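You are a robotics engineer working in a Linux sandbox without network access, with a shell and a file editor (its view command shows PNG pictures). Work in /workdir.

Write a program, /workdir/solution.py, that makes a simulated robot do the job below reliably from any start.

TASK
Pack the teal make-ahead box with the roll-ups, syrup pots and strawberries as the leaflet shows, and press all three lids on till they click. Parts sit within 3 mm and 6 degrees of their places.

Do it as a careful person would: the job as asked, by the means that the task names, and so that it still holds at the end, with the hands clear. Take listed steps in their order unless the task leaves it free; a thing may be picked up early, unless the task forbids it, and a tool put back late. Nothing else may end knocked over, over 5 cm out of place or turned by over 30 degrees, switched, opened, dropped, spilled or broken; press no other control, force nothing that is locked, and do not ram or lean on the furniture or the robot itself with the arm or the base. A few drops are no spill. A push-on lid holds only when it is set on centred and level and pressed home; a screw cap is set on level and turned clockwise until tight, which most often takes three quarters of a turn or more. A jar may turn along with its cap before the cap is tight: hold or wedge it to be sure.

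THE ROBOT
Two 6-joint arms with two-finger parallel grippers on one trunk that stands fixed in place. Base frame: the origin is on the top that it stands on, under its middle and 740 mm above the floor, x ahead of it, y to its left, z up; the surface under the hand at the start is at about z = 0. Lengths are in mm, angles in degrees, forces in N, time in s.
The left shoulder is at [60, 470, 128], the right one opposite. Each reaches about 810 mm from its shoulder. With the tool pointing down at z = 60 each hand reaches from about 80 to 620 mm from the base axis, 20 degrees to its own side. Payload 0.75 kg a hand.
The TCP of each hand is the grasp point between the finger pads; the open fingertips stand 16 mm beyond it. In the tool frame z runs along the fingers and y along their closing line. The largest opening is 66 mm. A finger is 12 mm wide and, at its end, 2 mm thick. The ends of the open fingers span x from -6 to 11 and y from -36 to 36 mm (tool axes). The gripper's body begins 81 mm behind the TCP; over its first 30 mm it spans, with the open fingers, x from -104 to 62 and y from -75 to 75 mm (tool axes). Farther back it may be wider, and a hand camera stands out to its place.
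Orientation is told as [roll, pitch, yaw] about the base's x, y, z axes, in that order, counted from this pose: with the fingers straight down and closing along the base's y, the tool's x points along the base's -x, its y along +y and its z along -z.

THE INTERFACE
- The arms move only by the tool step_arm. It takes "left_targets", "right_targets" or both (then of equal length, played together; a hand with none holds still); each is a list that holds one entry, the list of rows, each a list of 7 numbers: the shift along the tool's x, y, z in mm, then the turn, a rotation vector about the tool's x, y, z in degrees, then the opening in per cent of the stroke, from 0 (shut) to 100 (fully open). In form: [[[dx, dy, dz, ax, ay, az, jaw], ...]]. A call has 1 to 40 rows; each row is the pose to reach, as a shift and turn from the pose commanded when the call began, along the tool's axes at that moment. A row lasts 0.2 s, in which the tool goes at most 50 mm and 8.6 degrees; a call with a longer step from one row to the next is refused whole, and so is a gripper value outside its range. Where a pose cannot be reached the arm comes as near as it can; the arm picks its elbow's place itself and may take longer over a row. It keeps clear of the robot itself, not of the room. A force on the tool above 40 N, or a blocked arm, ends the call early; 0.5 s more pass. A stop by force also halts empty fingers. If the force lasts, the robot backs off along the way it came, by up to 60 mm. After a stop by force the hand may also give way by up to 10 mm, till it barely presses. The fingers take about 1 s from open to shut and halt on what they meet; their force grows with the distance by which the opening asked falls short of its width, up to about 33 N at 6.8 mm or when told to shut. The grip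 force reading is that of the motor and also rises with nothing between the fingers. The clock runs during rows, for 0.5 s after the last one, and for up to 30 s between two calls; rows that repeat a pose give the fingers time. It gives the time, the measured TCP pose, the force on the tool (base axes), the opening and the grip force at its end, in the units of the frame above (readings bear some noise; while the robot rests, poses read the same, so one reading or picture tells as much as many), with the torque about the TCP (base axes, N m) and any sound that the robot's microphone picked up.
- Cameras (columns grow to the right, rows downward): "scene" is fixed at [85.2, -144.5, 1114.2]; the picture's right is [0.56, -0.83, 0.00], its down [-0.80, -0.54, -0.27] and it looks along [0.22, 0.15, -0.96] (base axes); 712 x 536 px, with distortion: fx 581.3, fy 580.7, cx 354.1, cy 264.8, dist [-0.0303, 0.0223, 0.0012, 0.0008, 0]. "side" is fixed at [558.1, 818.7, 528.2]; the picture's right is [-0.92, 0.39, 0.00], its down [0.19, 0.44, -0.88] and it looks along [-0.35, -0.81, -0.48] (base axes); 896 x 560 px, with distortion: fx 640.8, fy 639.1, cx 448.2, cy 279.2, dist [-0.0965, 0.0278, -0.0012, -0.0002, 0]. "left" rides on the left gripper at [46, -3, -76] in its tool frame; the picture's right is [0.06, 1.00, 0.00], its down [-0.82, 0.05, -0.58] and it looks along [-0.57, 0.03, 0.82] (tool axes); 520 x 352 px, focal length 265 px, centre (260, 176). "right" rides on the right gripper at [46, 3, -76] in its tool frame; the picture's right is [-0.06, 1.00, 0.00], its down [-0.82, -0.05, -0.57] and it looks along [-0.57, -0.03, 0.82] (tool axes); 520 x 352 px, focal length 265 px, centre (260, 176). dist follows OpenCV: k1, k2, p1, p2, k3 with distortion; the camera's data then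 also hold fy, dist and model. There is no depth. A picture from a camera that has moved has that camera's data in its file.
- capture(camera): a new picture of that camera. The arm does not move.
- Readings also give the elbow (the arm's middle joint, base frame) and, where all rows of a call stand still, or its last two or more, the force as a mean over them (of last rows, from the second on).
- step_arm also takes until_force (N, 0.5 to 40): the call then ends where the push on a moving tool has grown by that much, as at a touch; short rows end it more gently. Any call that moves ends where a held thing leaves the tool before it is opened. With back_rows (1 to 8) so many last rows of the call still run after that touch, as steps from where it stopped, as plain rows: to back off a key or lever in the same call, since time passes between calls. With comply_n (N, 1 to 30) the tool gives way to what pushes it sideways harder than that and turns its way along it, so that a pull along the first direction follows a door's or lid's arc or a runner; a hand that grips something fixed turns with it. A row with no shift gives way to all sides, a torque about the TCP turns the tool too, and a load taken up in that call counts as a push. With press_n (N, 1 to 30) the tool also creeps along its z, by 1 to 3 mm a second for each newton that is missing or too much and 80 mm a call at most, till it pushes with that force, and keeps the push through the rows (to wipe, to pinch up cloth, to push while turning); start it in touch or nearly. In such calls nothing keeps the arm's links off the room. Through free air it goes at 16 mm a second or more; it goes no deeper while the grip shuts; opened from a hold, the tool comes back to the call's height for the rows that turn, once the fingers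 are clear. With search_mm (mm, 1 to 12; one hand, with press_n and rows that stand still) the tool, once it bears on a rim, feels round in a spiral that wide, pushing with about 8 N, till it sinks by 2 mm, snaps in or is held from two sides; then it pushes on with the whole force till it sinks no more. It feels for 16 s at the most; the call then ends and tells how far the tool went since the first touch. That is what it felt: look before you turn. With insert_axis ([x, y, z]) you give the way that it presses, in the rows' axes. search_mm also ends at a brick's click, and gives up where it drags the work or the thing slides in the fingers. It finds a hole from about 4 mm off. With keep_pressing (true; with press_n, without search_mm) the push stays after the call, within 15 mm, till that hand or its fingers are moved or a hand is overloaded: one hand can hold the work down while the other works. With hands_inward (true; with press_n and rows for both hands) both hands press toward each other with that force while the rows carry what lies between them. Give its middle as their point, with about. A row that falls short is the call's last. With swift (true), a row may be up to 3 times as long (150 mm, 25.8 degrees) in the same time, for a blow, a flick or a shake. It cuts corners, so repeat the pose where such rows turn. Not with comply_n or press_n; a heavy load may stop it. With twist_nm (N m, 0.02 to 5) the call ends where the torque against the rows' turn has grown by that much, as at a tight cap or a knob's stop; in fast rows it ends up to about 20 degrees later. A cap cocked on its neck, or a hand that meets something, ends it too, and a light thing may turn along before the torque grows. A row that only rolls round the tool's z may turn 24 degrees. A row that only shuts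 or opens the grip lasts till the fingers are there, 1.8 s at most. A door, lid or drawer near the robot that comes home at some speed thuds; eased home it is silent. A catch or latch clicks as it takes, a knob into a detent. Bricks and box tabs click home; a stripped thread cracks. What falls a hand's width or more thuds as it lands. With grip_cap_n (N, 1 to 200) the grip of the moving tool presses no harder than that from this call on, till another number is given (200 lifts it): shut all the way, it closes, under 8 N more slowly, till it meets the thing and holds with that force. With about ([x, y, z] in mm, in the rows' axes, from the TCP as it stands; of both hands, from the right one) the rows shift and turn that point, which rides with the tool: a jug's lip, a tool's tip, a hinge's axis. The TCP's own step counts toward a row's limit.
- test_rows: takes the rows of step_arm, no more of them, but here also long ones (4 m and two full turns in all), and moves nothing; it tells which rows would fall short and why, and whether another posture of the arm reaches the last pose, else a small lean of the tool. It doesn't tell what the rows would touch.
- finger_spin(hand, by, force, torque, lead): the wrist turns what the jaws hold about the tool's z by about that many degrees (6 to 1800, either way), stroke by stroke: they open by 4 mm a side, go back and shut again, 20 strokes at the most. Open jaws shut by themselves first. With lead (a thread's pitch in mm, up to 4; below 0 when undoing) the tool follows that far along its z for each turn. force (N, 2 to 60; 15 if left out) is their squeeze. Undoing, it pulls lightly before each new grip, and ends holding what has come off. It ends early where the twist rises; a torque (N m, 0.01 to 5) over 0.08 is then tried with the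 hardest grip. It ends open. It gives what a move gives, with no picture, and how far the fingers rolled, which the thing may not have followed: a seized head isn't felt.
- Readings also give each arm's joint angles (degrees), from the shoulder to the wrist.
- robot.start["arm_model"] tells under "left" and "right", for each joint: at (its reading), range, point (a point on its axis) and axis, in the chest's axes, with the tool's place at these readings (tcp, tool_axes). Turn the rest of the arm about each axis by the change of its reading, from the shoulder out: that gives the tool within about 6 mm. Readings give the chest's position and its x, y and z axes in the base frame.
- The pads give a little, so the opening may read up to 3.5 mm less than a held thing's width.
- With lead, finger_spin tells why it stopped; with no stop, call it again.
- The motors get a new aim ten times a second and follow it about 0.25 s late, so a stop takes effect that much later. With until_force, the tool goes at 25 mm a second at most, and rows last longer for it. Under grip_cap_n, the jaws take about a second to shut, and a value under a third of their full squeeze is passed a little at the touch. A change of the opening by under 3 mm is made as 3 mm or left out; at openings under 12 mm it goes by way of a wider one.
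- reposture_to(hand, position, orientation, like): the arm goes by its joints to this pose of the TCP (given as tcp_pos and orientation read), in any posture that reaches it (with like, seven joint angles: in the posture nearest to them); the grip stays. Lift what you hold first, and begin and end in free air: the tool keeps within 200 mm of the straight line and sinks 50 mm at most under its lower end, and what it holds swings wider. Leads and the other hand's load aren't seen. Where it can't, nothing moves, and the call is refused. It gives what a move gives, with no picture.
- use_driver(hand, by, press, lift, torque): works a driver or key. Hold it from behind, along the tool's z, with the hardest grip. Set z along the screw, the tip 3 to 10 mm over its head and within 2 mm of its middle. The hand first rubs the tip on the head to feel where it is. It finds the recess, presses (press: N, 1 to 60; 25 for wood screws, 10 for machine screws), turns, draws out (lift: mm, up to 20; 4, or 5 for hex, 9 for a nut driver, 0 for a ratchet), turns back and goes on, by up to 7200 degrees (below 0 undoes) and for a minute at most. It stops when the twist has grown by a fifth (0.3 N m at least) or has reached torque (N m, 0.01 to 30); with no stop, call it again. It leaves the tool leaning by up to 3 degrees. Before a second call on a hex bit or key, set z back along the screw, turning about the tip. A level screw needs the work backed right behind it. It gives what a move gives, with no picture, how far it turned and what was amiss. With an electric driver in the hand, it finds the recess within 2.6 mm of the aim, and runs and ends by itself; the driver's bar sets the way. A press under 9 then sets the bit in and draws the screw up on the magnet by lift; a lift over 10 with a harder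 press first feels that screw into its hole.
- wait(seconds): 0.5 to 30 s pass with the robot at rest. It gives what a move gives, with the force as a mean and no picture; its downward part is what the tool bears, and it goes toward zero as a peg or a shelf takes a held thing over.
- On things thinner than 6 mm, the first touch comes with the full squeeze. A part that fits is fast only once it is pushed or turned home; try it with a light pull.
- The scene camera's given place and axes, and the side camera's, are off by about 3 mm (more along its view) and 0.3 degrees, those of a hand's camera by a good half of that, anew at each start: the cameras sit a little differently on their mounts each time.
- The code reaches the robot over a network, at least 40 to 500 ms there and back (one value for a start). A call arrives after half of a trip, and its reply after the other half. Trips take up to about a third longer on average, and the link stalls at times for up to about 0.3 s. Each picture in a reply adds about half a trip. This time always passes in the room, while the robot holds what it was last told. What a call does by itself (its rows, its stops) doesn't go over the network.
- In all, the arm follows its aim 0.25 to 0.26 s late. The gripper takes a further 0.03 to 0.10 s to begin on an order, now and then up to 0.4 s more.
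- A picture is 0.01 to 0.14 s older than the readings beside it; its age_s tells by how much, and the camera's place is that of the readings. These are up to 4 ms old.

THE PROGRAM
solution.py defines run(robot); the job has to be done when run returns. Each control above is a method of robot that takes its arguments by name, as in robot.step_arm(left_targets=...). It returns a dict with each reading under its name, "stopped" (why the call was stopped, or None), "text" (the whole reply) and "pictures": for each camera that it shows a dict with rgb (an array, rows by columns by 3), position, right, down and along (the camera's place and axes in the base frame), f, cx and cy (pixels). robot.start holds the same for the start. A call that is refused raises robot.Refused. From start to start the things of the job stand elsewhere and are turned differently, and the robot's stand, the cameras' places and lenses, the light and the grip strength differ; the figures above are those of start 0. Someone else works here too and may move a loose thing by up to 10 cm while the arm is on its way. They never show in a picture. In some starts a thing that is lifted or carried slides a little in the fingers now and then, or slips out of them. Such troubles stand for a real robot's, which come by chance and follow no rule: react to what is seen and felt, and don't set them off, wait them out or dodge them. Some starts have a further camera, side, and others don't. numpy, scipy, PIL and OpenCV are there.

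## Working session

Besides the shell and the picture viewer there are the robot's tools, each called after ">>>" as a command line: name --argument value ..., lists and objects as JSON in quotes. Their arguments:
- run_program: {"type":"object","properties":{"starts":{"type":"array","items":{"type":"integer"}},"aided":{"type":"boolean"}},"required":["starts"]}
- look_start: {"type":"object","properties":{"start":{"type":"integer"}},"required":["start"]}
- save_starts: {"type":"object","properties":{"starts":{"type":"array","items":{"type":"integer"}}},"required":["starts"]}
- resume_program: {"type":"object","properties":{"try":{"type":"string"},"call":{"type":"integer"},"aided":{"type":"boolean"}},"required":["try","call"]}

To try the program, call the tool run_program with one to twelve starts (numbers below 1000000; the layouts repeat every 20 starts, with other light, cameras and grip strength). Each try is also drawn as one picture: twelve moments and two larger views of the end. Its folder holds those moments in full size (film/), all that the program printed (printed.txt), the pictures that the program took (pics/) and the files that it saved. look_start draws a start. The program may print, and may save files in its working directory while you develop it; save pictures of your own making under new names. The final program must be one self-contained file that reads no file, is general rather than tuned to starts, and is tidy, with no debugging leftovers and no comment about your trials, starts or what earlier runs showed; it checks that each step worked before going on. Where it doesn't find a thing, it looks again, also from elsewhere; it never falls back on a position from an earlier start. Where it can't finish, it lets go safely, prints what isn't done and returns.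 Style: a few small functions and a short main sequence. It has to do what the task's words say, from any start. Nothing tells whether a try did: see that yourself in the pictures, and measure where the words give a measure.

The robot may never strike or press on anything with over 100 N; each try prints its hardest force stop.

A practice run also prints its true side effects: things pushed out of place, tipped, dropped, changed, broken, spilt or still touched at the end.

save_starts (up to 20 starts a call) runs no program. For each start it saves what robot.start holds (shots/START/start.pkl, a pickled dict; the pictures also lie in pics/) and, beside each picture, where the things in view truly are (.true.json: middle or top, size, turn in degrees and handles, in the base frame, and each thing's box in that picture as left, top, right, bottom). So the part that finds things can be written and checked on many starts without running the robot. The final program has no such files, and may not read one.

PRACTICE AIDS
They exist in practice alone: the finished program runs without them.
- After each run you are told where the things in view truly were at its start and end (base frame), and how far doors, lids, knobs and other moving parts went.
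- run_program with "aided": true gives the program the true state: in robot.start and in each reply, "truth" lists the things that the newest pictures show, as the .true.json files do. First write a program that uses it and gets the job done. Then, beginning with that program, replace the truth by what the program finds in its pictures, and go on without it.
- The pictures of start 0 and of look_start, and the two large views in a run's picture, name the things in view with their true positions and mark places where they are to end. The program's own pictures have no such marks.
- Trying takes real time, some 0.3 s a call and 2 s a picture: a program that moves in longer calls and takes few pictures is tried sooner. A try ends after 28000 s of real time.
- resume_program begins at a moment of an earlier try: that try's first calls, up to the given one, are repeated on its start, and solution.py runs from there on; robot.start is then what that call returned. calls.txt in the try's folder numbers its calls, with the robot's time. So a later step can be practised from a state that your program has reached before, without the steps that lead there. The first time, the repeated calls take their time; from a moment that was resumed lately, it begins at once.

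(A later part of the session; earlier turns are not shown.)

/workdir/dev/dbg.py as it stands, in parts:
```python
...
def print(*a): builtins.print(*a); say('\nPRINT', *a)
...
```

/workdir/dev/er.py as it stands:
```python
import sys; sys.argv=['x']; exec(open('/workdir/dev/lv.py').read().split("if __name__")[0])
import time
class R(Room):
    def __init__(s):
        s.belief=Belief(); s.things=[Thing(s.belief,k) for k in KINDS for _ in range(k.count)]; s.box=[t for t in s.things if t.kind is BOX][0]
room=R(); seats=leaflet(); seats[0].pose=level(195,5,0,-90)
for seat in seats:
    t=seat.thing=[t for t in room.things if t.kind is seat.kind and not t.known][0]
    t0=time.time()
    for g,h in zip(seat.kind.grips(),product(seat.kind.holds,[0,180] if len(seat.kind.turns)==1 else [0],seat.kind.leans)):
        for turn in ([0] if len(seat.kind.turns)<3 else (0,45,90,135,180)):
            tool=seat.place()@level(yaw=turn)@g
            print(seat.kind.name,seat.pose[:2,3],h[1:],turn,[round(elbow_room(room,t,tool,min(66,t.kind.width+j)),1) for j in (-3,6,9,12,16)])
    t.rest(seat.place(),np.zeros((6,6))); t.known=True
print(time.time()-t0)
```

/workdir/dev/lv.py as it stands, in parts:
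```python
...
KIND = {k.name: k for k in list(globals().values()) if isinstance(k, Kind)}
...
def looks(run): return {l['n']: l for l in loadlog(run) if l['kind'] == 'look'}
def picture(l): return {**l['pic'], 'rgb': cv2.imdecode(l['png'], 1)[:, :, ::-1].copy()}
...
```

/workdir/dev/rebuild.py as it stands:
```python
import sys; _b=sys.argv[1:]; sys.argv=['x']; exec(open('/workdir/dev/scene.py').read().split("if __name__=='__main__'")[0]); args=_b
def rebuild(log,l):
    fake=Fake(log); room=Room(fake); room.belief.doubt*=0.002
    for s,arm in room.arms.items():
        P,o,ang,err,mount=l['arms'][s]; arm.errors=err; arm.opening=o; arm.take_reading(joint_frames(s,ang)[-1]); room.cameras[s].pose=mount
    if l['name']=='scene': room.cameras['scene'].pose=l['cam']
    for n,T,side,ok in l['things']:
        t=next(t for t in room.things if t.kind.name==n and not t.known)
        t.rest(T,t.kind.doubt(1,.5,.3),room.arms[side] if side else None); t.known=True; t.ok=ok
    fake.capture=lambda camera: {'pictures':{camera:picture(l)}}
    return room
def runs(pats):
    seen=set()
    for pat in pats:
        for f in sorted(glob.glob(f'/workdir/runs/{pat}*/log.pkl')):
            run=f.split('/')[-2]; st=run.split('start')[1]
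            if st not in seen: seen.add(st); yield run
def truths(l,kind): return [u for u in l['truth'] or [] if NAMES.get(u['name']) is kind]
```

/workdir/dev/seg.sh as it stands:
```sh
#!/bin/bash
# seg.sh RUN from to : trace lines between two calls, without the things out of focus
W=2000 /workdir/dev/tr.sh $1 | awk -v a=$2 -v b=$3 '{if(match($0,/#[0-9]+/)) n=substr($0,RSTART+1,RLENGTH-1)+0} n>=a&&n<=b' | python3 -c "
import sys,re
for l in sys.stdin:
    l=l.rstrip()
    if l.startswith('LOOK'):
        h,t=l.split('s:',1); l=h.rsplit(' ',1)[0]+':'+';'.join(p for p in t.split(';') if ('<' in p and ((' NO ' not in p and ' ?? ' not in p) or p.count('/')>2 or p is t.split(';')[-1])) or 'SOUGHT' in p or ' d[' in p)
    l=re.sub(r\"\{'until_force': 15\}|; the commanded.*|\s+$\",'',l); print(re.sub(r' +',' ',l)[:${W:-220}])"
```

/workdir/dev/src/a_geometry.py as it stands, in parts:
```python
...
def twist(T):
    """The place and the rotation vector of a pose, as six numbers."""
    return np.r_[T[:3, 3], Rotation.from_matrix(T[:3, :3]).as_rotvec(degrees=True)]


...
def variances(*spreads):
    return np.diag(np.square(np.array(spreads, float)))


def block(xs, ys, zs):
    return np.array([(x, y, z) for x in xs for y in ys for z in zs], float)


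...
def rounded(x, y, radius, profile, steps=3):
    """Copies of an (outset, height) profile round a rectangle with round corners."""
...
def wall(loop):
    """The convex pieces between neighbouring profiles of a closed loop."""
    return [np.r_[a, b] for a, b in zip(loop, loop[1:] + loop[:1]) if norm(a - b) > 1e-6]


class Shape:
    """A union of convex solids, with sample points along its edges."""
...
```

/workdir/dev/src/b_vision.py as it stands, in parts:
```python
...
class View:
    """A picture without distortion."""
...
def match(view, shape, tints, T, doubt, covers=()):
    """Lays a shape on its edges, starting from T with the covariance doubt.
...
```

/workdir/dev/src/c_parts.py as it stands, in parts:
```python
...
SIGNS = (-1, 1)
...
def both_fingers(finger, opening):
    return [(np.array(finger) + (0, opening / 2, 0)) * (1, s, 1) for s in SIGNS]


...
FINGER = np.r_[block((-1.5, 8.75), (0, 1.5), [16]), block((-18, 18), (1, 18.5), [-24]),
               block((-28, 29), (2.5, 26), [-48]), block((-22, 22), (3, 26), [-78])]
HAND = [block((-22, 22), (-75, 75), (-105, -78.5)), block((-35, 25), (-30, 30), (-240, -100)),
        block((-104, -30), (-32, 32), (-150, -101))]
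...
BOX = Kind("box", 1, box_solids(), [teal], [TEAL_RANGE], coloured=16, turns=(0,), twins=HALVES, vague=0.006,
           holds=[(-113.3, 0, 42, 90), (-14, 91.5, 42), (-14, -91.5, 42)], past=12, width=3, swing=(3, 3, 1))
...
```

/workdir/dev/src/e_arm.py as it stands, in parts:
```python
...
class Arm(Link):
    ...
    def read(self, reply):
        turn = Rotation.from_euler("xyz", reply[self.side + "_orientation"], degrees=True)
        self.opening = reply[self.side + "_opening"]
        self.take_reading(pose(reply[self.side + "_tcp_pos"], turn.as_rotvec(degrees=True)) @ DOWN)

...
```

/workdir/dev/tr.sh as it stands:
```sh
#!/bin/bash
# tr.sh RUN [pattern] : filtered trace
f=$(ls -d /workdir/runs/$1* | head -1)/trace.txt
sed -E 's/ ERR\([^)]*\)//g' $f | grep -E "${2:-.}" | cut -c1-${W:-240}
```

View /workdir/start0/pics/000_scene.png

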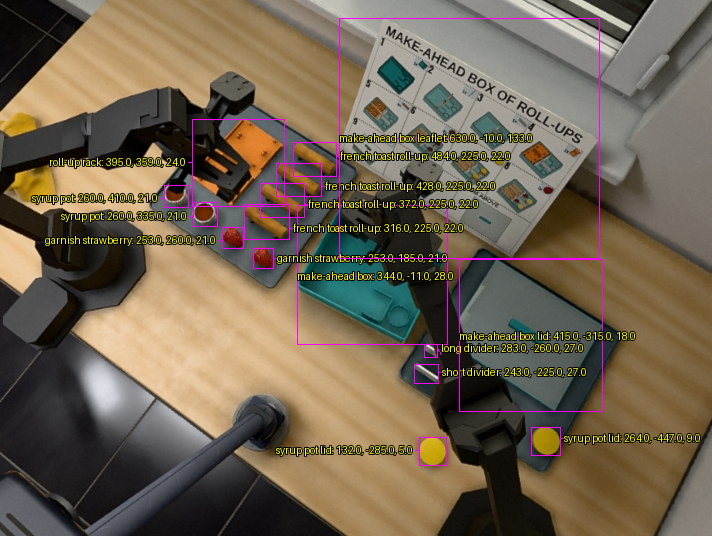

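```bash
cd /workdir && W=220 dev/seg.sh 030_start60 505 575 | head -150
```

```text
LOOK 197 #505 left: box <0.97/0.93/1 0.97/0.93/0>; strawberry <0.90/0.90/0 0.85/0.85/0>
LOOK 198 #506 right: box <0.82/0.76/0 0.84/0.77/0>; strawberry <0.75/0.75/0 0.80/0.80/0> OFF [1.9 4. 0.1]
 #507 t=1019 l (244.6 -34.3 29.0 | 91.7 tilt 0.4) o40.3 F[1.5, -4.4, -1.3] g5.8 miss [ 0.8 0. -0.1]
-- let_go strawberry box left
 #508 t=1021 l (242.3 -34.9 29.3 | 91.5 tilt 0.2) o47.2 F[0.6, -1.0, 0.0] g0.0
 #509 t=1024 l (242.3 -34.7 96.8 | 91.8 tilt 0.4) o47.3 F[1.2, -0.8, -1.7] g0.0 miss [0.2 0.3 0.9]
-- approach strawberry right
 #510 t=1028 l (316.4 161.9 212.6 | 69.8 tilt 32.0) o66.0 F[2.2, -2.5, 0.8] g0.1 miss [-0.5 -0.4 0.4]
 #511 t=1031 r (242.4 -63.0 136.3 | -89.5 tilt 0.1) o66.0 F[-0.9, -3.2, -0.3] g0.1 miss [ 0.2 0.3 -1.6]
LOOK 199 #512 right: box <0.95/0.88/1 0.94/0.88/1>; strawberry <0.92/0.92/0 0.94/0.94/0>
 #513 t=1034 r (244.2 -29.2 96.2 | -89.4 tilt 0.1) o66.0 F[-1.5, -3.3, -0.2] g0.0 miss [ 1.7 -0.6 0.2]
LOOK 200 #514 right: box <0.86/0.83/2 0.89/0.84/1>; strawberry <0.92/0.92/1 0.89/0.89/0> d[ 0. -0.1 0.1 0. -0.1 1.3]
LOOK 201 #515 left: box <0.86/0.79/3 0.85/0.79/1>
CHECK strawberry True offset [1.35 0.25 1.76] tries 1 rel [-1. -1. 0.2 0.1 -0. 1.8] TRUE in box (38.0 47.0 4.3 | 91.0 tilt 0.0) 0
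-- fill strawberry
-- approach strawberry left
 #516 t=1040 r (220.4 -226.1 212.1 | -70.3 tilt 32.1) o66.0 F[3.0, 0.7, 0.4] g0.1 miss [-2.5 -0.6 0.5]
 #517 t=1045 l (295.5 261.9 139.8 | 0.4 tilt 0.2) o66.0 F[2.4, -1.0, 0.5] g0.0 miss [0.4 0.5 0.8]
LOOK 202 #518 left: strawberry <0.96/0.96/1 0.97/0.97/0>
 #519 t=1047 l (258.7 260.8 96.4 | 0.1 tilt 0.2) o66.0 F[2.2, -1.7, 0.5] g0.0 miss [-1.4 -0.4 0.4]
LOOK 203 #520 left: strawberry <0.97/0.97/0 0.97/0.97/0>
CHECK strawberry False offset [313.55 1.15 89.85] tries 0 rel [114.3 292. 1.1 0.1 0.1 -89.8]
-- grasp strawberry left
 #521 t=1049 l (258.7 261.0 96.3 | 0.3 tilt 0.2) o60.3 F[1.3, -1.8, -0.6] g0.1
 #522 t=1052 l (260.2 262.3 58.8 | -0.0 tilt 0.0) o60.3 F[0.8, -0.2, 1.7] g0.2 miss [ 0.1 1.1 -0.2]
LOOK 204 #523 left: strawberry <0.96/0.96/1 0.95/0.95/0>
 #524 t=1055 l (259.6 261.4 26.9 | 0.1 tilt 0.2) o60.3 F[0.3, -0.8, 1.1] g0.2 miss [-0.5 0.2 -0.7]
 #525 t=1058 l (259.3 262.4 25.5 | 0.5 tilt 0.4) o40.6 F[0.3, -0.6, 1.6] g4.9 {'grip_cap_n': 5}
 #526 t=1060 l (260.4 263.0 50.5 | 0.5 tilt 0.6) o40.6 F[-0.1, -0.3, -2.5] g4.5 miss [ 1.1 0.6 -0. ]
LOOK 205 #527 left: strawberry <0.85/0.85/8 0.88/0.88/1> d[-0.1 1.6 -0.8 -0.2 0. -0.5]
-- insert strawberry left
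-- carry strawberry left
 #528 t=1063 l (259.8 263.4 102.1 | 0.6 tilt 0.5) o40.6 F[-0.2, -0.1, -2.3] g4.8 miss [ 1.8 0.5 -0.6]
 #529 t=1068 l (149.1 -38.0 103.0 | 90.6 tilt 0.4) o40.6 F[-1.0, 4.3, -1.6] g5.5 miss [-0.5 -1.5 0.3]
LOOK 206 #530 left: box <1.00/0.84/2 1.00/0.84/0>; strawberry <0.89/0.89/1 0.90/0.90/0>
LOOK 207 #531 right: box <0.92/0.85/1 0.92/0.85/0>; strawberry <0.87/0.87/0 0.89/0.89/1>
 #532 t=1074 l (151.8 -36.4 52.9 | 90.8 tilt 0.2) o30.2 F[0.5, -0.2, 0.9] g0.0 stopped in row 10 (left hand): the held thing left the tool
PRINT Setback: stopped in row 10 (left hand): the held thing left the tool
-- recover
 #533 t=1075 l (151.7 -36.2 52.4 | 90.8 tilt 0.1) o12.1 F[0.1, -0.2, 0.1] g0.0
 #534 t=1077 l (151.7 -36.2 52.4 | 90.8 tilt 0.1) o21.6 F[0.5, 0.2, -0.1] g0.0
 #535 t=1079 l (152.6 -38.8 111.3 | 91.0 tilt 1.2) o21.6 F[-0.4, -0.2, -0.7] g0.2
 #536 t=1084 l (251.0 489.1 253.1 | 129.8 tilt 0.5) o21.6 F[-0.1, -1.0, -2.3] g0.0 miss [ 1. -0.9 3.1]
 #537 t=1088 r (132.6 -133.8 217.5 | -102.1 tilt 6.9) o66.0 F[0.0, -1.8, -2.1] g0.0 miss [ 0.1 -0.1 -0.8]
LOOK 208 #538 right: strawberry d[-1.3 -0.1 -0. 0. 0. 6.7]; SOUGHT strawberry (141.9 -23.3 4.0 | -18.9 tilt 0.0)
 #539 t=1094 r (196.0 -112.8 212.8 | -60.3 tilt 7.0) o66.0 F[-0.9, -2.4, -1.4] g0.1 miss [-0. 0.6 0.4]
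LOOK 209 #540 right: SOUGHT strawberry (141.4 -23.6 4.0 | -22.1 tilt 0.0)
-- approach strawberry right
 #541 t=1104 l (224.9 163.1 211.9 | 70.1 tilt 31.8) o66.0 F[-2.1, 1.6, -1.0] g0.1 miss [ 2. 1.3 -0.3]
 #542 t=1107 r (128.1 -52.5 138.7 | -112.2 tilt 0.2) o66.0 F[-0.1, -2.8, -0.4] g0.0 miss [-1.2 0.8 0.8]
LOOK 210 #543 right: box <0.98/0.90/3 0.98/0.90/1>; strawberry <0.81/0.81/1 0.82/0.82/0>
 #544 t=1110 r (141.7 -20.1 96.5 | -111.2 tilt 0.3) o66.0 F[-0.6, -3.1, -0.7] g0.0 miss [-1. 0.4 0.5]
LOOK 211 #545 right: box <0.87/0.83/5 0.89/0.84/1>; strawberry <0.81/0.81/0 0.80/0.80/0>
LOOK 212 #546 left: box <0.95/0.85/1 0.93/0.85/0>
CHECK strawberry False offset [11.17 0.05 21.02] tries 1 rel [ -8. 7.8 0.1 -0. -0. -21. ] TRUE in box (28.0 -54.0 4.3 | 82.0 tilt 0.0) 44
-- shift strawberry right
-- grasp strawberry right
 #547 t=1116 r (142.6 -18.6 96.2 | -111.2 tilt 0.4) o48.0 F[-0.6, -3.1, -0.2] g0.1
 #548 t=1119 r (143.9 -21.3 57.2 | -111.1 tilt 0.3) o48.0 F[-0.2, 1.1, 1.6] g0.1 miss [ 1.2 -0.7 -0.8]
LOOK 213 #549 right: strawberry <0.76/0.76/0 0.75/0.75/0>
 #550 t=1122 r (143.9 -22.7 51.6 | -110.1 tilt 0.2) o48.0 F[-0.5, -1.8, -1.1] g0.0 stopped in row 4 (right hand): the force on the tool changed by as much as was asked
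PRINT Setback: stopped in row 4 (right hand): the force on the tool changed by as much as was asked
-- recover
 #551 t=1124 r (144.2 -22.6 110.0 | -110.6 tilt 2.1) o48.0 F[-0.2, 0.6, -2.1] g0.1
-- approach strawberry right
 #552 t=1126 r (129.7 -54.8 138.3 | -110.8 tilt 0.5) o66.0 F[0.7, 4.0, -0.1] g0.1 miss [-0.6 -1.5 0.3]
LOOK 214 #553 right: box <0.97/0.90/5 0.97/0.90/1>; strawberry <0.85/0.85/0 0.85/0.85/0>
 #554 t=1129 r (143.1 -21.8 96.0 | -110.7 tilt 0.3) o66.0 F[-0.6, -3.5, 0.0] g0.1 miss [ 0.4 -1.3 0. ]
LOOK 215 #555 right: box <0.85/0.82/2 0.91/0.85/1>; strawberry <0.83/0.83/0 0.84/0.84/0>
LOOK 216 #556 left: box <0.95/0.84/1 0.93/0.84/0>
CHECK strawberry False offset [11.11 0.09 20.74] tries 2 rel [ -7.9 7.8 0.1 -0. -0. -20.7] TRUE in box (28.0 -54.0 4.3 | 82.0 tilt 0.0) 43
-- shift strawberry right
-- grasp strawberry right
 #557 t=1135 r (143.7 -20.3 95.4 | -110.7 tilt 0.3) o48.0 F[-0.7, -2.6, -0.4] g0.0
 #558 t=1138 r (143.5 -22.2 57.4 | -110.8 tilt 0.4) o48.0 F[0.7, -0.2, 1.2] g0.0 miss [ 0.8 -1.7 -0.6]
LOOK 217 #559 right: strawberry <0.78/0.78/0 0.77/0.77/0>
 #560 t=1141 r (143.9 -21.5 51.0 | -109.7 tilt 0.4) o48.0 F[-0.9, -1.4, 1.8] g0.0 stopped in row 5 (right hand): the force on the tool changed by as much as was asked
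PRINT Setback: stopped in row 5 (right hand): the force on the tool changed by as much as was asked
-- recover
 #561 t=1143 r (143.8 -22.9 110.0 | -110.2 tilt 1.1) o48.0 F[-0.4, 0.4, -1.7] g0.1
-- approach strawberry left
 #562 t=1147 r (220.8 -225.4 214.0 | -70.2 tilt 31.3) o66.0 F[1.0, 1.7, -0.3] g0.0 miss [-2.2 0.3 2.4]
 #563 t=1149 l (159.5 28.5 129.8 | 69.5 tilt 9.7) o66.0 F[-0.5, 3.7, -1.3] g0.1 miss [-0.8 2.1 -2.4]
LOOK 218 #564 left: box <0.98/0.86/1 0.98/0.87/0>; strawberry <0.90/0.90/1 0.94/0.94/0>
 #565 t=1152 l (146.1 -13.7 97.2 | 69.3 tilt 9.9) o66.0 F[-0.7, 3.7, 0.3] g0.0 miss [ 0.5 -0.8 1. ]
LOOK 219 #566 left: box <1.00/0.88/2 1.00/0.90/1>; strawberry <0.92/0.92/1 0.95/0.95/0>
LOOK 220 #567 right: box <0.93/0.87/0 0.93/0.87/0>
CHECK strawberry False offset [10.97 0.42 20.82] tries 3 rel [ -7.9 7.6 0.4 -0. -0. -20.8] TRUE in box (28.0 -54.0 4.3 | 82.0 tilt 0.0) 43
-- shift strawberry left
-- grasp strawberry left
 #568 t=1157 l (146.4 -15.5 97.6 | 69.5 tilt 10.3) o48.1 F[0.0, 2.7, -0.4] g0.1
 #569 t=1160 l (145.2 -19.7 61.3 | 69.7 tilt 10.6) o48.0 F[0.2, -1.1, 4.0] g0.0 miss [ 2.1 -0. 2.7]
LOOK 221 #570 left: strawberry <0.94/0.94/1 0.96/0.96/0>
 #571 t=1164 l (146.2 -28.9 43.3 | 70.6 tilt 12.0) o47.5 F[3.0, -3.5, 12.7] g0.0 miss [ 4.9 -4.4 12.9]
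PRINT Setback: the fingers do not get round the strawberry
-- recover
 #572 t=1166 l (146.2 -11.2 81.5 | 69.4 tilt 8.2) o48.1 F[0.2, -0.4, -2.5] g0.0
-- approach strawberry right
 #573 t=1170 l (224.1 162.6 212.5 | 70.4 tilt 31.7) o66.0 F[1.5, -1.3, 0.5] g0.1 miss [1.2 0.7 0.3]
 #574 t=1173 r (128.3 -53.2 139.7 | -110.1 tilt 0.6) o66.0 F[0.2, -2.7, -1.5] g0.1 miss [-2. 0.3 1.3]
LOOK 222 #575 right: box <0.30/0.30/6 0.97/0.79/5> d[-7.5 -3.4 -0. -0. -0. -2.6]; strawberry <0.84/0.84/1 0.86/0.86/0>
```

```bash
cd /workdir && python3 dev/score.py 027 028 029 030; python3 dev/stats.py 028 029 030
```

```text
027_start16  divid: 1.0 divid: 1.2 rack: 1.1 roll-: 2.2 1.8 1.5 2.7 pot: 1.4 1.7 lid: 1.4 1.7 straw: 0.7 0.6 lid: 2.0
027_start18  divid: 2.0 divid: 2.5 rack: 2.2 roll-: 2.3 2.1 3.7! 2.1 pot: 519.7! 444.8! lid: 235.5! 315.7! straw: 322.9/-90°! 248.0/-90°! lid: 362.0!
027_start27  divid: 1.3 divid: 1.5 rack: 1.0 roll-: 1.9 1.8 2.1 1.1 pot: 1.4 1.8 lid: 1.8 1.4 straw: 0.7 1.2 lid: 1.0
027_start29  divid: 0.0 divid: 0.5 rack: 2.2 roll-: 2.0 3.0! 3.0! 3.2! pot: 1.1 1.1 lid: 1.1 1.1 straw: 1.3 1.6 lid: 3.6!
027_start32  divid: 1.0 divid: 2.7 rack: 1.4 roll-: 1.9 1.5 1.9 1.6 pot: 1.4 0.9 lid: 0.9 1.4 straw: 2.1 1.0 lid: 1.0
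027_start34  divid: 2.0 divid: 1.5 rack: 1.0 roll-: 2.9! 2.2 1.2 2.2 pot: 1.8 1.8 lid: 1.8 1.8 straw: 1.3/17°! 1.6 lid: 1.4
027_start42  divid: 1.3 divid: 0.5 rack: 1.4 roll-: 1.6 1.5 0.9 2.1 pot: 1.4 0.8 lid: 0.8 1.4 straw: 1.4 0.6 lid: 2.8!
027_start47  divid: 1.0 divid: 1.1 rack: 0.0 roll-: 1.5 0.9 1.2 1.3 pot: 1.1 1.5 lid: 1.5 2.1 straw: 1.6 1.0 lid: 1.4
028_start38  divid: 0.3 divid: 0.5 rack: 1.0 roll-: 1.5 1.1 1.2 1.7 pot: 1.5 0.8 lid: 0.8 1.5 straw: 0.8 0.9 lid: 0.0
028_start41  divid: 1.0 divid: 1.5 rack: 0.8 roll-: 1.0 1.6 0.4 0.8 pot: 1.2 1.6 lid: 1.6 1.2 straw: 1.2 0.6 lid: 2.0
028_start43  divid: 1.4 divid: 172.9! rack: 390.0! roll-: 282.9! 240.3! 204.3! 179.0! pot: 513.5! 417.0! lid: 221.6! 343.8! straw: 295.1/-90°! 220.2/-90°! lid: 387.0!
028_start44  divid: 1.0 divid: 1.1 rack: 1.0 roll-: 1.1 2.1 1.2 1.8 pot: 0.5 1.1 lid: 1.1 1.1 straw: 1.3 1.0 lid: 1.0
028_start45  divid: 1.0 divid: 0.5 rack: 0.9 roll-: 2.3 2.1 1.8 2.1 pot: 1.4 1.7 lid: 1.7 1.4 straw: 1.9 2.1 lid: 2.8!
028_start46  divid: 2.0 divid: 2.5 rack: 1.0 roll-: 1.3 1.1 2.4 0.2 pot: 2.8! 1.8 lid: 2.3 2.8! straw: 1.5 2.0 lid: 0.0
028_start48  divid: 1.0 divid: 1.9 rack: 1.9 roll-: 0.8 2.0 0.8 2.1 pot: 1.1 0.8 lid: 0.8 1.1 straw: 2.2 1.1 lid: 1.4
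028_start50  divid: 1.2 divid: 1.2 rack: 1.4 roll-: 3.5! 2.5 2.2 2.1 pot: 0.6 0.9 lid: 0.9 0.6 straw: 0.5 0.6 lid: 1.0
028_start51  divid: 1.4 divid: 1.8 rack: 1.4 roll-: 1.5 1.3 1.5 2.7! pot: 1.5 1.8 lid: 1.1 1.5 straw: 1.0 1.0 lid: 1.4
028_start53  divid: 1.0 divid: 0.5 rack: 3.2! roll-: 4.1! 4.0! 3.2! 3.8! pot: 0.5 0.5 lid: 0.5 1.5 straw: 1.6 1.3 lid: 1.4
029_start41  divid: 1.3 divid: 2.5 rack: 1.4 roll-: 1.5 1.5 3.1! 1.1 pot: 1.4 0.6 lid: 0.6 2.4 straw: 1.4 1.2 lid: 0.0
029_start43  divid: 258.6/-88°! divid: 197.5! rack: 334.1! roll-: 186.6! 178.3! 178.0! 174.5! pot: 524.1! 425.1! lid: 277.6! 343.1! straw: 306.4/-88°! 233.5/-88°! lid: 314.3!
029_start46  divid: 1.0 divid: 1.5 rack: 2.0 roll-: 0.6 2.5 1.9 2.4 pot: 1.4 0.8 lid: 0.8 1.4 straw: 1.5 1.0 lid: 0.0
029_start50  divid: 1.0 divid: 0.5 rack: 1.0 roll-: 1.5 0.9 1.5 2.0 pot: 1.5 0.5 lid: 0.5 1.5 straw: 2.0 1.6 lid: 1.0
029_start52  divid: 1.0 divid: 1.1 rack: 1.0 roll-: 2.1 1.9 1.5 1.3 pot: 1.1 0.5 lid: 1.1 1.1 straw: 2.0 0.2 lid: 1.0
029_start53  divid: 2.0 divid: 1.5 rack: 1.4 roll-: 2.3 1.9 1.0 2.1 pot: 1.8 1.1 lid: 1.1 1.8 straw: 0.8 1.3 lid: 0.0
029_start54  divid: 0.2 divid: 0.5 rack: 1.5 roll-: 2.2 2.0 2.4 2.2 pot: 1.4 1.8 lid: 1.8 2.4 straw: 1.5 0.6 lid: 1.0
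029_start55  divid: 1.0 divid: 1.5 rack: 1.5 roll-: 2.7 2.0 2.2 2.2 pot: 2.0 1.8 lid: 1.8 2.0 straw: 1.9 1.2 lid: 1.0
029_start56  divid: 2.0 divid: 1.8 rack: 1.0 roll-: 1.3 1.8 1.2 1.5 pot: 2.4 1.7 lid: 2.4 1.7 straw: 1.7 1.2 lid: 1.4
029_start57  divid: 1.3 divid: 1.8 rack: 0.1 roll-: 0.5 1.1 0.2 2.2 pot: 1.4 0.6 lid: 1.6 1.4 straw: 1.9 2.1 lid: 2.2
030_start43  divid: 1.0 divid: 1.5 rack: 1.0 roll-: 1.9 1.5 0.2 1.5 pot: 1.1 0.5 lid: 1.1 1.8 straw: 2.0 1.0 lid: 1.4
030_start58  divid: 347.9/-30°! divid: 274.0/83°! rack: 413.8/83°! roll-: 271.2/83°! 231.4/83°! 199.6/83°! 180.1/83°! pot: 393.5! 326.0! lid: 351.7! 417.8! straw: 246.3/-7°! 183.8/-7°! lid: 316.3/83°!
030_start59  divid: 2.2 divid: 2.5 rack: 0.9 roll-: 1.2 1.9 1.1 1.4 pot: 1.7 0.6 lid: 0.6 1.7 straw: 0.6 3.6! lid: 2.0
030_start60  divid: 1.2 divid: 1.4 rack: 0.7 roll-: 2.3 2.0 1.4 1.8 pot: 0.1 1.4 lid: 1.4 0.1 straw: 10.4/-7°! 2.3 lid: 410.6/5°!
030_start61  divid: 1.0 divid: 1.5 rack: 1.0 roll-: 1.5 1.3 1.3 0.8 pot: 501.5! 411.9! lid: 268.5! 371.0! straw: 290.0/-90°! 215.1/-90°! lid: 390.0!
030_start62  divid: 1.4 divid: 1.1 rack: 1.0 roll-: 1.0 1.3 1.2 0.2 pot: 1.5 1.8 lid: 1.1 0.5 straw: 1.3 0.2 lid: 1.0
030_start63  divid: 1.0 divid: 0.5 rack: 1.0 roll-: 2.3 2.1 1.0 1.8 pot: 1.1 1.8 lid: 1.8 1.1 straw: 2.0 0.8 lid: 1.0
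030_start64  divid: 1.4 divid: 1.1 rack: 1.0 roll-: 1.1 1.3 1.5 1.3 pot: 1.5 1.1 lid: 1.1 1.5 straw: 1.0 1.0 lid: 1.4
030_start65  divid: 1.0 divid: 1.8 rack: 1.4 roll-: 1.9 2.1 0.8 0.2 pot: 0.6 0.8 lid: 1.7 0.6 straw: 0.5 4.7/-4°! lid: 1.4
030_start66  divid: 1.0 divid: 1.5 rack: 2.0 roll-: 1.3 1.3 3.2! 3.1! pot: 485.5! 410.2! lid: 265.5! 362.9! straw: 288.8/-86°! 213.9/-86°! lid: 388.6!
french toast roll-up    -64.2 n27 mean [ 0.12 -0.53  0.3 ] sd [1.23 1.4  0.46] top [2.39 2.72 3.12 3.85]
french toast roll-up    -26.1 n27 mean [-0.03 -0.78 -0.07] sd [0.98 1.39 0.47] top [2.15 2.46 2.49 4.03]
french toast roll-up     26.1 n27 mean [ 0.15 -0.82  0.04] sd [0.89 1.46 0.43] top [2.35 2.65 3.47 4.1 ]
french toast roll-up     64.2 n27 mean [-0.   -0.63 -0.04] sd [1.2  1.08 0.58] top [2.37 3.12 3.15 3.21]
garnish strawberry      -47.0 n24 mean [-0.03  1.08  0.21] sd [0.83 0.65 0.87] top [2.01 2.01 2.01 2.2 ]
garnish strawberry       47.0 n25 mean [ 0.12 -0.45 -0.2 ] sd [1.39 0.88 1.33] top [2.06 2.33 3.63 4.73]
long divider              0.0 n28 mean [-0.85 -0.17  0.04] sd [0.7  0.62 0.19] top [2.   2.   2.   2.17]
make-ahead box lid        0.0 n24 mean [ 0.54 -0.18  0.  ] sd [0.87 0.84 0.29] top [2.   2.   2.24 2.83]
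roll rel rack           -64.2 n27 mean [ 0.21 -0.32  0.3 ] sd [0.89 0.68 0.46] top [1.31 1.53 2.17 2.2 ]
roll rel rack           -26.1 n27 mean [ 0.06 -0.57 -0.07] sd [0.76 0.66 0.47] top [1.62 1.79 1.79 2.15]
roll rel rack            26.1 n27 mean [ 0.24 -0.61  0.04] sd [0.76 0.78 0.43] top [1.71 1.71 1.99 2.14]
roll rel rack            64.2 n27 mean [ 0.08 -0.42 -0.04] sd [0.7  0.86 0.58] top [1.52 2.14 2.15 2.41]
roll-up rack              0.0 n27 mean [-0.09 -0.21  0.04] sd [0.9  0.99 0.33] top [1.88 2.   2.01 3.16]
short divider             0.0 n27 mean [-1.18 -0.17  0.07] sd [0.65 0.63 0.54] top [1.86 2.49 2.49 2.49]
syrup pot               -47.0 n25 mean [-1.1   0.38  0.  ] sd [0.59 0.64 0.  ] top [1.8  2.02 2.35 2.77]
syrup pot                47.0 n25 mean [-0.83  0.04  0.  ] sd [0.65 0.67 0.  ] top [1.76 1.8  1.8  1.8 ]
```

```bash
cd /workdir && cat dev/lv.py | head -60; cat dev/mk.sh; cat dev/relbias.py; ls dev
```

```text
"""lv.py RUN n,n,n cols scale [raw] [crop=x,y,w,h]  : overlays of logged looks (turned upright)"""
import sys, pickle, glob
import numpy as np, cv2
np.set_printoptions(precision=2, suppress=True, linewidth=220)
for f in sorted(glob.glob('/workdir/dev/src/*.py')): exec(compile(open(f).read(), f, 'exec'))
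KIND = {k.name: k for k in list(globals().values()) if isinstance(k, Kind)}
def loadlog(run): return pickle.load(open(glob.glob(f'/workdir/runs/{run}*/log.pkl')[0], 'rb'))
def looks(run): return {l['n']: l for l in loadlog(run) if l['kind'] == 'look'}
def picture(l): return {**l['pic'], 'rgb': cv2.imdecode(l['png'], 1)[:, :, ::-1].copy()}
def tile(ims, cols, out='/workdir/w/s.png'):
    ims = list(ims); h = max(i.shape[0] for i in ims); w = max(i.shape[1] for i in ims)
    ims = [np.pad(i, ((0, h - i.shape[0]), (0, w - i.shape[1]), (0, 0))) for i in ims]
    while len(ims) % cols: ims.append(np.zeros_like(ims[0]))
    cv2.imwrite(out, np.vstack([np.hstack(ims[i:i + cols]) for i in range(0, len(ims), cols)]))
def coversof(l):
    back = inv(l['cam']); c = [(KIND[n].shape, back @ T, .7) for n, T, *_ in l['things']]
    return c + [(Shape(both_fingers(FINGER, a[1]) + HAND, 3), back @ a[0], 1.) for a in l['arms'].values()]
def overlay(l, scale=1.5, raw=False, gamma=.8, crop=None):
    v = View(picture(l)); src = picture(l)['rgb'] if l['name'] != 'scene' else v.image
    im = cv2.resize((255 * np.clip(src / 255, 0, 1) ** gamma).astype(np.uint8)[:, :, ::-1], None, fx=scale, fy=scale, interpolation=cv2.INTER_CUBIC)
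    if not raw:
        cov = coversof(l); oks = [t[3] for t in l['things']] + ['f', 'f']
        for k, (sh, T, _) in enumerate(cov):
            o = Outline(v, sh, T, cov[:k] + cov[k + 1:]); col = {True: (0, 255, 0), False: (0, 0, 255), None: (255, 128, 0), 'f': (255, 0, 255)}[oks[k] if oks[k] in (None, 'f') else bool(oks[k])]
            for p in o.pixels: cv2.circle(im, tuple(np.round(((p + .5) * scale - .5) * 4).astype(int)), 3, col, -1, shift=2)
    if l['name'] != 'scene': im = im[::-1, ::-1].copy()
    if crop: x, y, w, h = (int(c * scale) for c in crop); im = im[y:y + h, x:x + w].copy()
    cv2.putText(im, f"{l['n']} {l['name']}", (5, 20), 0, .7, (0, 255, 255), 2)
    return im
if __name__ == '__main__':
    L = looks(sys.argv[1]); ns = [n for part in sys.argv[2].split(',') for n in range(int(part.split('-')[0]), int(part.split('-')[-1]) + 1)]
    crop = [list(map(int, a[5:].split(','))) for a in sys.argv if a.startswith('crop=')]; g = [float(a[2:]) for a in sys.argv if a.startswith('g=')]
    tile([overlay(L[n], float(sys.argv[4]), 'raw' in sys.argv, g[0] if g else .8, crop[0] if crop else None) for n in ns if n in L], int(sys.argv[3]))
#!/bin/bash
cd /workdir; cat dev/src/*.py dev/dbg.py > solution.py && cd w && python3 -c "import sys; sys.path.insert(0,'..'); import solution" && awk 'length>120{print FILENAME": "FNR}' ../dev/src/*.py
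"""believed minus true places relative to the box, late in each run"""
exec(open('/workdir/dev/rebuild.py').read())
np.set_printoptions(precision=2,suppress=True,linewidth=200)
E={}
for pat in args:
  for f in sorted(glob.glob(f'/workdir/runs/{pat}*/log.pkl')):
    run=f.split('/')[-2]; L=[l for l in looks(run).values() if l['truth'] and l['name']!='scene' and truths(l,BOX) and not any(t[0]=='box lid' and (t[2] or t[1][2,3]>30) for t in l['things'])]
    if len(L)<100: continue
    l=max(L[-12:],key=lambda l:len(l['truth'])); b=truths(l,BOX)[0]; B=inv(level(*b['centre'],b['yaw'])); Bb=[t[1] for t in l['things'] if t[0]=='box']
    if not Bb: continue
    Bb=inv(upright(Bb[0]))
    for n,T,side,ok in l['things']:
        if n in('box','tray','box lid') or side: continue
        p=(Bb@T)[:2,3]
        if (abs(p)>(115,93)).any(): continue
        c=[carried(B,u['centre'])[:2] for u in truths(l,KIND[n])]
        if not c: continue
        q=min(c,key=lambda q:norm(q-p))
        if norm(q-p)<6: E.setdefault((n,int(np.sign(round(p[1]/20)))),[]).append((*p,*(p-q)))
for k,v in sorted(E.items()):
    v=np.array(v); print('%-14s %2d n%3d'%(*k,len(v)),'believed',v[:,:2].mean(0),'sd',v[:,:2].std(0),' believed-true',v[:,2:].mean(0),'sd',v[:,2:].std(0))
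b1.py
bias.py
byaw.py
c1.py
c2.py
cal55.py
caldata.py
calfit.py
calrep.py
calres.py
cap.py
case.py
cases.py
dbg.py
ed.py
er.py
ex1.py
ex2.py
ex3.py
ex4.py
ex_roll.py
exlib.py
f1.py
fit.py
graze.py
heap.py
heldroll.py
hints.py
ins.py
jl.py
k1.py
k2.py
k3.py
k4.py
kin_test.py
lag.py
lag2.py
lag3.py
lv.py
mk.sh
multi.py
multi2.py
old
ov.py
p1.py
p125.py
p2.py
p3.py
p4.py
plot.py
potdbg.py
potpic.py
pots.py
pots2.py
pots3.py
pots4.py
q1.py
q2.py
q3.py
q4.py
q5.py
q6.py
r1.py
r2.py
r3.py
r4.py
reachmap.py
rebuild.py
recall.py
relbias.py
replay.py
rolldata.py
rolltint.py
s1.py
s2.py
s3.py
scene.py
score.py
seen.py
seg.sh
settle.py
sheet.py
slide2.py
slide3.py
slides.py
src
stats.py
sum.py
surv.py
surv2.py
survey.py
t1.py
t10.py
t11.py
t12.py
t13.py
t14.py
t15.py
t2.py
t3.py
t4.py
t5.py
t6.py
t7.py
t8.py
t9.py
tint2.py
tint3.py
tints.py
tool.py
tp.py
tr.sh
tray.py
tray2.py
v0.py
why.py
x1.py
x2.py
```

```bash
cd /workdir && cat > dev/inner.py <<'EOF'
"""residual shifts of the box's inner features, from logged looks"""
import sys; a=sys.argv[1:]; sys.argv=['x']; exec(open('/workdir/dev/lv.py').read().split("if __name__")[0])
ring = wall(rounded(21.65, 21.65, 21.65, [(0, 1), (0, 10.9), (-2.15, 10.9), (-2.15, 1)], 4))
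G={}
for s in SIGNS:
    G[f'ribs9 {s}']=[block((9 + k * 2.6, 9 + k * 5.45), (s * 83.3, s * 91), (1, 42.5)) for k in SIGNS]
    G[f'ring {s}']=[p+(83.5,s*47,0) for p in ring]
    G[f'cradle {s}']=[block((17, 58), (s * y - 1.43, s * y + 1.43), (1, 13)) for y in (20.55, 73.55)]
    G[f'end {s}']=[block((56.6, 59.4), (s * 19.4, s * 74.7), (1, 13.01))]
G['ribs106']=[block((106, 113), (s * 2.6, s * 5.45), (1, 42.5)) for s in SIGNS]
G['walls']=BOX.solids[:16]
G={k:(Shape(v),v) for k,v in G.items()}
rest={k:Shape([s for s in BOX.solids[:-1] if not any(s.shape==t.shape and np.allclose(s,t) for t in v[1])]) for k,v in G.items()}
R={k:[] for k in G}
for pat in a:
  for f in sorted(glob.glob(f'/workdir/runs/{pat}*/log.pkl')):
    run=f.split('/')[-2]; n=0
    for l in looks(run).values():
        if l['name']=='scene' or l['n']<14: continue
        b=[t for t in l['things'] if t[0]=='box']
        if not b or b[0][3] is not True or b[0][2]: continue
        B=b[0][1]; inside=[t for t in l['things'] if t[0] not in('box','tray') and not t[2] and (abs((inv(B)@t[1])[:2,3])<(115,93)).all()]
        if any(t[0] in('strawberry','syrup pot','box lid') for t in inside): continue
        if n>25: break
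        n+=1
        v=View(picture(l)); back=inv(l['cam']); T=back@B
        cov=[(KIND[nm].body,back@P,.7) for nm,P,*_ in l['things'] if nm not in('box','tray')]+[(Shape(both_fingers(FINGER,q[1])+HAND,100),back@q[0],1.) for q in l['arms'].values()]
        for k,(sh,_) in G.items():
            fit=match(v,sh,[lambda c:0*c[...,0]] if k!='walls' else [teal],T,variances(1.5,1.5,.3,.01,.01,.05),cov+[(rest[k],T,-.3)])
            if fit and fit.score>.3:
                d=twist(inv(T)@fit.pose); e=inv(T)[:3,3]
                R[k].append((*d[:3],fit.information[0,0],fit.information[1,1],*e))
for k,v in R.items():
    v=np.array(v)
    if len(v)==0: continue
    def wm(x,w): return (x*w).sum()/w.sum()
    s='%-10s n%3d dx %.2f dy %.2f dz %.2f |'%(k,len(v),wm(v[:,0],v[:,3]),wm(v[:,1],v[:,4]),v[:,2].mean())
    c=G[k][0].bounds.mean(0)
    for name,m in (('eye -x',v[:,5]<c[0]-30),('eye +x',v[:,5]>c[0]+30)):
        if m.sum()>3: s+='  %s n%d dx %.2f sd %.2f'%(name,m.sum(),wm(v[m,0],v[m,3]),v[m,0].std())
    print(s)
EOF
export OMP_NUM_THREADS=1 OPENBLAS_NUM_THREADS=1; time python3 dev/inner.py 030
```

```text
ribs9 -1   n 21 dx -0.22 dy -0.35 dz -0.00 |  eye -x n16 dx -0.48 sd 0.12  eye +x n5 dx 0.10 sd 0.10
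ring -1    n 27 dx -0.03 dy -0.17 dz 0.02 |  eye -x n8 dx -0.16 sd 0.18  eye +x n5 dx -0.15 sd 0.13
cradle -1  n 24 dx 0.17 dy 0.10 dz -0.00 |  eye -x n12 dx 0.20 sd 0.21  eye +x n7 dx 0.53 sd 0.28
end -1     n 58 dx -0.29 dy 0.04 dz -0.01 |  eye -x n33 dx -0.47 sd 0.17  eye +x n25 dx -0.21 sd 0.51
ribs9 1    n 23 dx 0.16 dy -0.01 dz -0.00 |  eye +x n23 dx 0.16 sd 0.18
ring 1     n  4 dx -0.08 dy 0.33 dz 0.01 |
cradle 1   n  8 dx -0.05 dy 0.01 dz -0.00 |
end 1      n 40 dx -0.19 dy 0.07 dz -0.00 |  eye -x n28 dx -0.21 sd 0.22  eye +x n12 dx -0.17 sd 0.28
ribs106    n 41 dx -0.40 dy -0.10 dz -0.01 |  eye -x n41 dx -0.40 sd 0.36
walls      n229 dx 0.26 dy -0.09 dz -0.04 |  eye -x n106 dx 0.25 sd 0.51  eye +x n94 dx -0.07 sd 0.52
real	0m45.295s
user	0m44.944s
sys	0m0.284s
```

```bash
cd /workdir && cat > dev/checks.py <<'EOF'
"""sequences of believed misses at each check of a loose part"""
import sys,glob,re,numpy as np
np.set_printoptions(precision=1,suppress=True,linewidth=200)
for kind in ('rack','roll-up','strawberry'):
    print('==',kind); first=[]; later=[]
    for pat in sys.argv[1:]:
      for f in sorted(glob.glob(f'/workdir/runs/{pat}*/trace.txt')):
        seqs=[]; how=''; 
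        for line in open(f):
            if line.startswith('-- fill'): seqs.append([]); how=''
            if line.startswith('-- shift'): how='S'+line.split()[-1][0]
            if line.startswith('-- insert'): how='I'+line.split()[-1][0]
            m=re.match(r'CHECK '+kind+r' (\w+) offset \[(.*?)\] tries (\d) rel \[(.*?)\]',line)
            if m and int(m[3]) and seqs:
                r=np.array(m[4].split(),float)
                if np.hypot(*r[:2])<20:
                    seqs[-1].append('%s(%.1f %.1f|%.0f)'%(how or 'U',r[0],r[1],r[5]))
                    if how[:1]=='I': first.append(r[[0,1,5]]*1)
                    if how[:1]=='S': later.append(r[[0,1,5]]*1)
                how=''
        out=[' '.join(s) for s in seqs if len(s)>1]
        if out: print(f.split('/')[-2],' ; '.join(out))
    for n,v in (('insert',first),('shift',later)):
        v=np.array(v); v[:,2]=(v[:,2]+90)%180-90
        print(n,len(v),'median',np.median(v,0),'mad-sd',1.48*np.median(abs(v-np.median(v,0)),0),'sd',v.std(0))
EOF
python3 dev/checks.py 027 028 029 030
```

```text
== rack
027_start16 U(-1.9 -1.2|-180) Sl(-1.2 -0.8|180)
027_start18 U(-2.8 0.5|-180) Sl(-0.6 -0.5|-180)
028_start38 U(-2.0 0.6|180) Sl(0.5 0.6|-180)
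028_start41 U(-0.3 3.3|-0) Sl(-0.1 1.0|-0) Sl(0.1 2.8|-0) ; U(-0.3 3.1|-0) Sl(-0.1 1.1|-0)
028_start44 Il(-1.4 -0.2|180) Sl(-0.7 -0.7|180)
028_start46 Il(-1.9 -0.7|-180) Sl(-2.2 -0.2|180) Sl(-2.0 0.6|180) Sl(-1.1 -0.5|180) ; U(-1.5 3.0|180) Sl(-0.6 0.3|180)
028_start48 U(-2.2 0.4|-180) Sl(-0.5 1.5|180)
028_start50 Il(-2.5 0.6|180) Sl(-1.1 1.8|-180) Sl(-0.8 0.5|-180) ; U(-1.0 2.5|180) Sl(-0.3 0.0|180)
028_start51 Il(-2.0 0.1|180) Sl(-0.3 0.6|180) ; U(-0.9 2.9|180) Sl(-1.2 0.1|180)
028_start53 Il(-0.9 -1.5|180) Sl(0.6 -1.5|180) Sl(0.7 -2.4|180) Sl(0.3 -1.7|-180)
029_start41 U(-1.4 1.4|180) Sl(0.3 -0.4|180)
029_start50 U(-1.9 -1.9|-180) Sl(-0.1 0.3|180)
029_start53 Il(-0.4 -1.6|180) Sl(1.0 -0.3|180)
029_start54 Il(-0.3 -1.3|180) Sl(-0.7 0.5|180)
029_start55 Il(-0.2 1.3|-180) Sl(-0.6 0.7|180)
029_start57 Il(0.8 1.4|180) Sl(0.1 0.3|180)
030_start62 Il(-1.0 -1.3|180) Sl(-0.4 -0.0|180)
030_start66 U(-2.1 1.2|180) Sl(1.8 0.2|-180)
insert 41 median [-1.1  0.4 -0.1] mad-sd [1.  0.7 0.1] sd [0.9 0.9 0.2]
shift 33 median [-0.5  0.3 -0.1] mad-sd [0.9 1.  0.1] sd [0.9 1.3 0.2]
== roll-up
027_start16 Il(3.8 2.0|0) Sl(-1.1 1.9|0) ; Il(1.2 -2.8|-0) Sl(0.8 -2.0|-0)
027_start34 Il(-0.1 -2.5|-0) Sl(0.4 -0.2|2)
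027_start47 Il(-2.3 0.7|0) Sl(-0.0 0.7|-0)
028_start41 Il(-1.7 -1.8|-0) Sl(1.2 0.0|1)
028_start46 Il(-0.4 -2.6|-0) Sl(0.6 -2.7|-0) Sl(0.4 -3.2|0) Sl(-0.0 -2.4|0)
028_start50 Il(0.4 -2.9|-0) Sl(0.2 -3.0|1)
028_start51 Il(-0.1 -3.0|-0) Sl(0.2 -2.9|-0) Sl(0.3 -2.7|-0)
insert 140 median [0.1 0.7 0.1] mad-sd [0.6 0.6 0.1] sd [0.8 1.3 0.3]
shift 17 median [ 0.4 -0.2  0.4] mad-sd [0.6 2.7 0.6] sd [0.6 1.8 0.5]
== strawberry
028_start41 Il(0.4 -1.0|12) Sr(0.2 0.3|1)
030_start59 Il(-0.2 -3.3|1) Sr(-0.8 2.0|-0)
030_start60 Il(-8.0 7.8|-21) Sr(-7.9 7.8|-21) Sr(-7.9 7.6|-21) Sl(-7.8 7.5|-21) Sr(-7.7 7.4|-21) Sl(-7.6 7.3|-20) Sl(-7.5 7.2|-20) Sr(-7.4 7.1|-20) Sr(-7.4 7.1|-20)
030_start65 Il(-2.4 5.0|7) Sr(-0.5 -0.7|-1)
insert 64 median [-0.2 -0.1  0.6] mad-sd [1.2 0.9 1. ] sd [1.3 1.4 3.2]
shift 11 median [ -7.5   7.2 -20.3] mad-sd [0.4 0.4 0.6] sd [3.3 3.1 9.2]
```

```bash
cd /workdir && ls runs | head -30; ls w | tail -n +100; ls pics | head; grep -l -i leaflet dev/*.py dev/old/* 2>/dev/null
```

```text
002_start7
003_start7
004_start7
005_start12
006_start12
007_start13
008_start13
009_start13
010_start13
011_start0
011_start1
012_start0
013_start11
014_start22
014_start23
014_start24
014_start25
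014_start26
014_start27
014_start28
014_start29
014_start30
015_start40
016_start40
017_start40
018_start40
019_start11
019_start13
019_start17
019_start2
s.png
s1.png
s1.txt
s2.txt
scene.txt
scenes0.png
scenes1.png
scenes2.png
scenes3.png
scenes4.png
seen.pkl
src_026
src_027
src_028
src_030
surv
t.py
trace.txt
z.png
dev/er.py
dev/ex_roll.py
```

```bash
cd /workdir && grep -n -i leaflet dev/er.py dev/ex_roll.py; for r in 002_start7 003_start7 004_start7 005_start12; do echo $r; ls runs/$r | head -20; ls runs/$r/pics | wc -l; done; cat shots/0/pics/*scene.true.json 2>/dev/null | head -60; ls shots/0 shots/0/pics
```

```text
dev/er.py:6:room=R(); seats=leaflet(); seats[0].pose=level(195,5,0,-90)
dev/ex_roll.py:2:    room, seats = Room(robot), leaflet()
002_start7
pics
8
003_start7
calls.txt
film
film.png
log.pkl
pics
printed.txt
solution.py
54
004_start7
calls.txt
film
film.png
log.pkl
pics
printed.txt
solution.py
58
005_start12
calls.txt
film
film.png
log.pkl
pics
printed.txt
solution.py
182
{"time_s": 0.0, "things": [{"name": "make-ahead box", "centre": [344.0, -11.0, 28.0], "size": [230.0, 186.0, 56.0], "yaw": -83.0, "tilt": 0, "foot_top_z": [0.0, 56.0], "box": [297, 205, 447, 344]}, {"name": "long divider", "centre": [283.0, -260.0, 27.0], "size": [177.0, 12.0, 46.0], "yaw": -90.0, "tilt": 0, "foot_top_z": [4.0, 50.0], "box": [424, 344, 437, 357]}, {"name": "short divider", "centre": [243.0, -225.0, 27.0], "size": [100.0, 4.0, 46.0], "yaw": -90.0, "tilt": 0, "foot_top_z": [4.0, 50.0], "box": [414, 364, 438, 383]}, {"name": "roll-up rack", "centre": [395.0, 359.0, 24.0], "size": [108.0, 172.0, 40.0], "yaw": 87.0, "tilt": 0, "foot_top_z": [4.0, 45.0], "box": [192, 119, 284, 206]}, {"name": "french toast roll-up", "centre": [484.0, 225.0, 22.0], "size": [95.0, 25.0, 26.0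], "yaw": -90.0, "tilt": 6, "foot_top_z": [8.0, 36.0], "box": [293, 142, 336, 176]}, {"name": "french toast roll-up", "centre": [428.0, 225.0, 22.0], "size": [95.0, 25.0, 26.0], "yaw": -90.0, "tilt": 6, "foot_top_z": [8.0, 36.0], "box": [276, 163, 321, 196]}, {"name": "french toast roll-up", "centre": [372.0, 225.0, 22.0], "size": [95.0, 25.0, 26.0], "yaw": -90.0, "tilt": 6, "foot_top_z": [8.0, 36.0], "box": [260, 183, 304, 217]}, {"name": "french toast roll-up", "centre": [316.0, 225.0, 22.0], "size": [95.0, 25.0, 26.0], "yaw": -90.0, "tilt": 6, "foot_top_z": [8.0, 36.0], "box": [244, 204, 289, 239]}, {"name": "syrup pot", "centre": [260.0, 410.0, 21.0], "size": [42.0, 42.0, 33.0], "yaw": -90.0, "tilt": 0, "foot_top_z": [4.0, 37.0], "box": [164, 185, 188, 207]}, {"name": "garnish strawberry", "centre": [253.0, 260.0, 21.0], "size": [43.0, 33.0, 32.0], "yaw": -90.0, "tilt": 0, "foot_top_z": [5.0, 37.0], "box": [222, 227, 243, 248]}, {"name": "syrup pot", "centre": [260.0, 335.0, 21.0], "size": [42.0, 42.0, 33.0], "yaw": -90.0, "tilt": 0, "foot_top_z": [5.0, 38.0], "box": [193, 202, 217, 226]}, {"name": "garnish strawberry", "centre": [253.0, 185.0, 21.0], "size": [43.0, 33.0, 32.0], "yaw": -90.0, "tilt": 0, "foot_top_z": [5.0, 37.0], "box": [253, 248, 273, 268]}, {"name": "syrup pot lid", "centre": [132.0, -285.0, 5.0], "size": [48.0, 48.0, 10.0], "yaw": 85.0, "tilt": 0, "foot_top_z": [0.0, 11.0], "box": [419, 437, 446, 465]}, {"name": "syrup pot lid", "centre": [264.0, -447.0, 9.0], "size": [48.0, 48.0, 10.0], "yaw": -79.0, "tilt": 0, "foot_top_z": [4.0, 15.0], "box": [531, 427, 560, 455]}, {"name": "make-ahead box lid", "centre": [415.0, -315.0, 18.0], "size": [237.0, 193.0, 27.0], "yaw": -90.0, "tilt": 0, "foot_top_z": [4.0, 31.0], "box": [459, 259, 602, 411]}, {"name":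 "make-ahead box leaflet", "centre": [630.0, -10.0, 133.0], "size": [420.0, 193.0, 265.0], "yaw": -90.0, "tilt": 0, "foot_top_z": [0.0, 265.0], "box": [339, 18, 599, 258]}]}shots/0:
pics
start.pkl

shots/0/pics:
000_left.json
000_left.png
000_left.true.json
000_right.json
000_right.png
000_right.true.json
000_scene.json
000_scene.png
000_scene.true.json
000_side.json
000_side.png
000_side.true.json
```

```bash
cd /workdir && ls runs/002_start7/pics runs/003_start7/pics | head -70; python3 - <<'EOF'
import cv2,glob,numpy as np
fs=sorted(glob.glob('/workdir/runs/003_start7/pics/*.png'))
ims=[cv2.resize(cv2.imread(f),(260,176)) for f in fs]
for i,(im,f) in enumerate(zip(ims,fs)): cv2.putText(im,f.split('/')[-1],(3,14),0,.45,(0,255,255),1)
while len(ims)%6: ims.append(ims[0]*0)
cv2.imwrite('/workdir/w/s.png',np.vstack([np.hstack(ims[i:i+6]) for i in range(0,len(ims),6)]))
EOF
```

```text
runs/002_start7/pics:
000_left.json
000_left.png
000_right.json
000_right.png
000_scene.json
000_scene.png
000_side.json
000_side.png

runs/003_start7/pics:
000_left.json
000_left.png
000_right.json
000_right.png
000_scene.json
000_scene.png
000_side.json
000_side.png
003_scene.json
003_scene.png
005_right.json
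005_right.png
007_right.json
007_right.png
010_right.json
010_right.png
012_right.json
012_right.png
014_right.json
014_right.png
017_right.json
017_right.png
020_right.json
020_right.png
023_right.json
023_right.png
025_right.json
025_right.png
027_right.json
027_right.png
030_right.json
030_right.png
034_right.json
034_right.png
036_right.json
036_right.png
038_right.json
038_right.png
041_right.json
041_right.png
043_right.json
043_right.png
045_left.json
045_left.png
048_left.json
048_left.png
050_left.json
050_left.png
053_left.json
053_left.png
055_left.json
055_left.png
057_left.json
057_left.png
```

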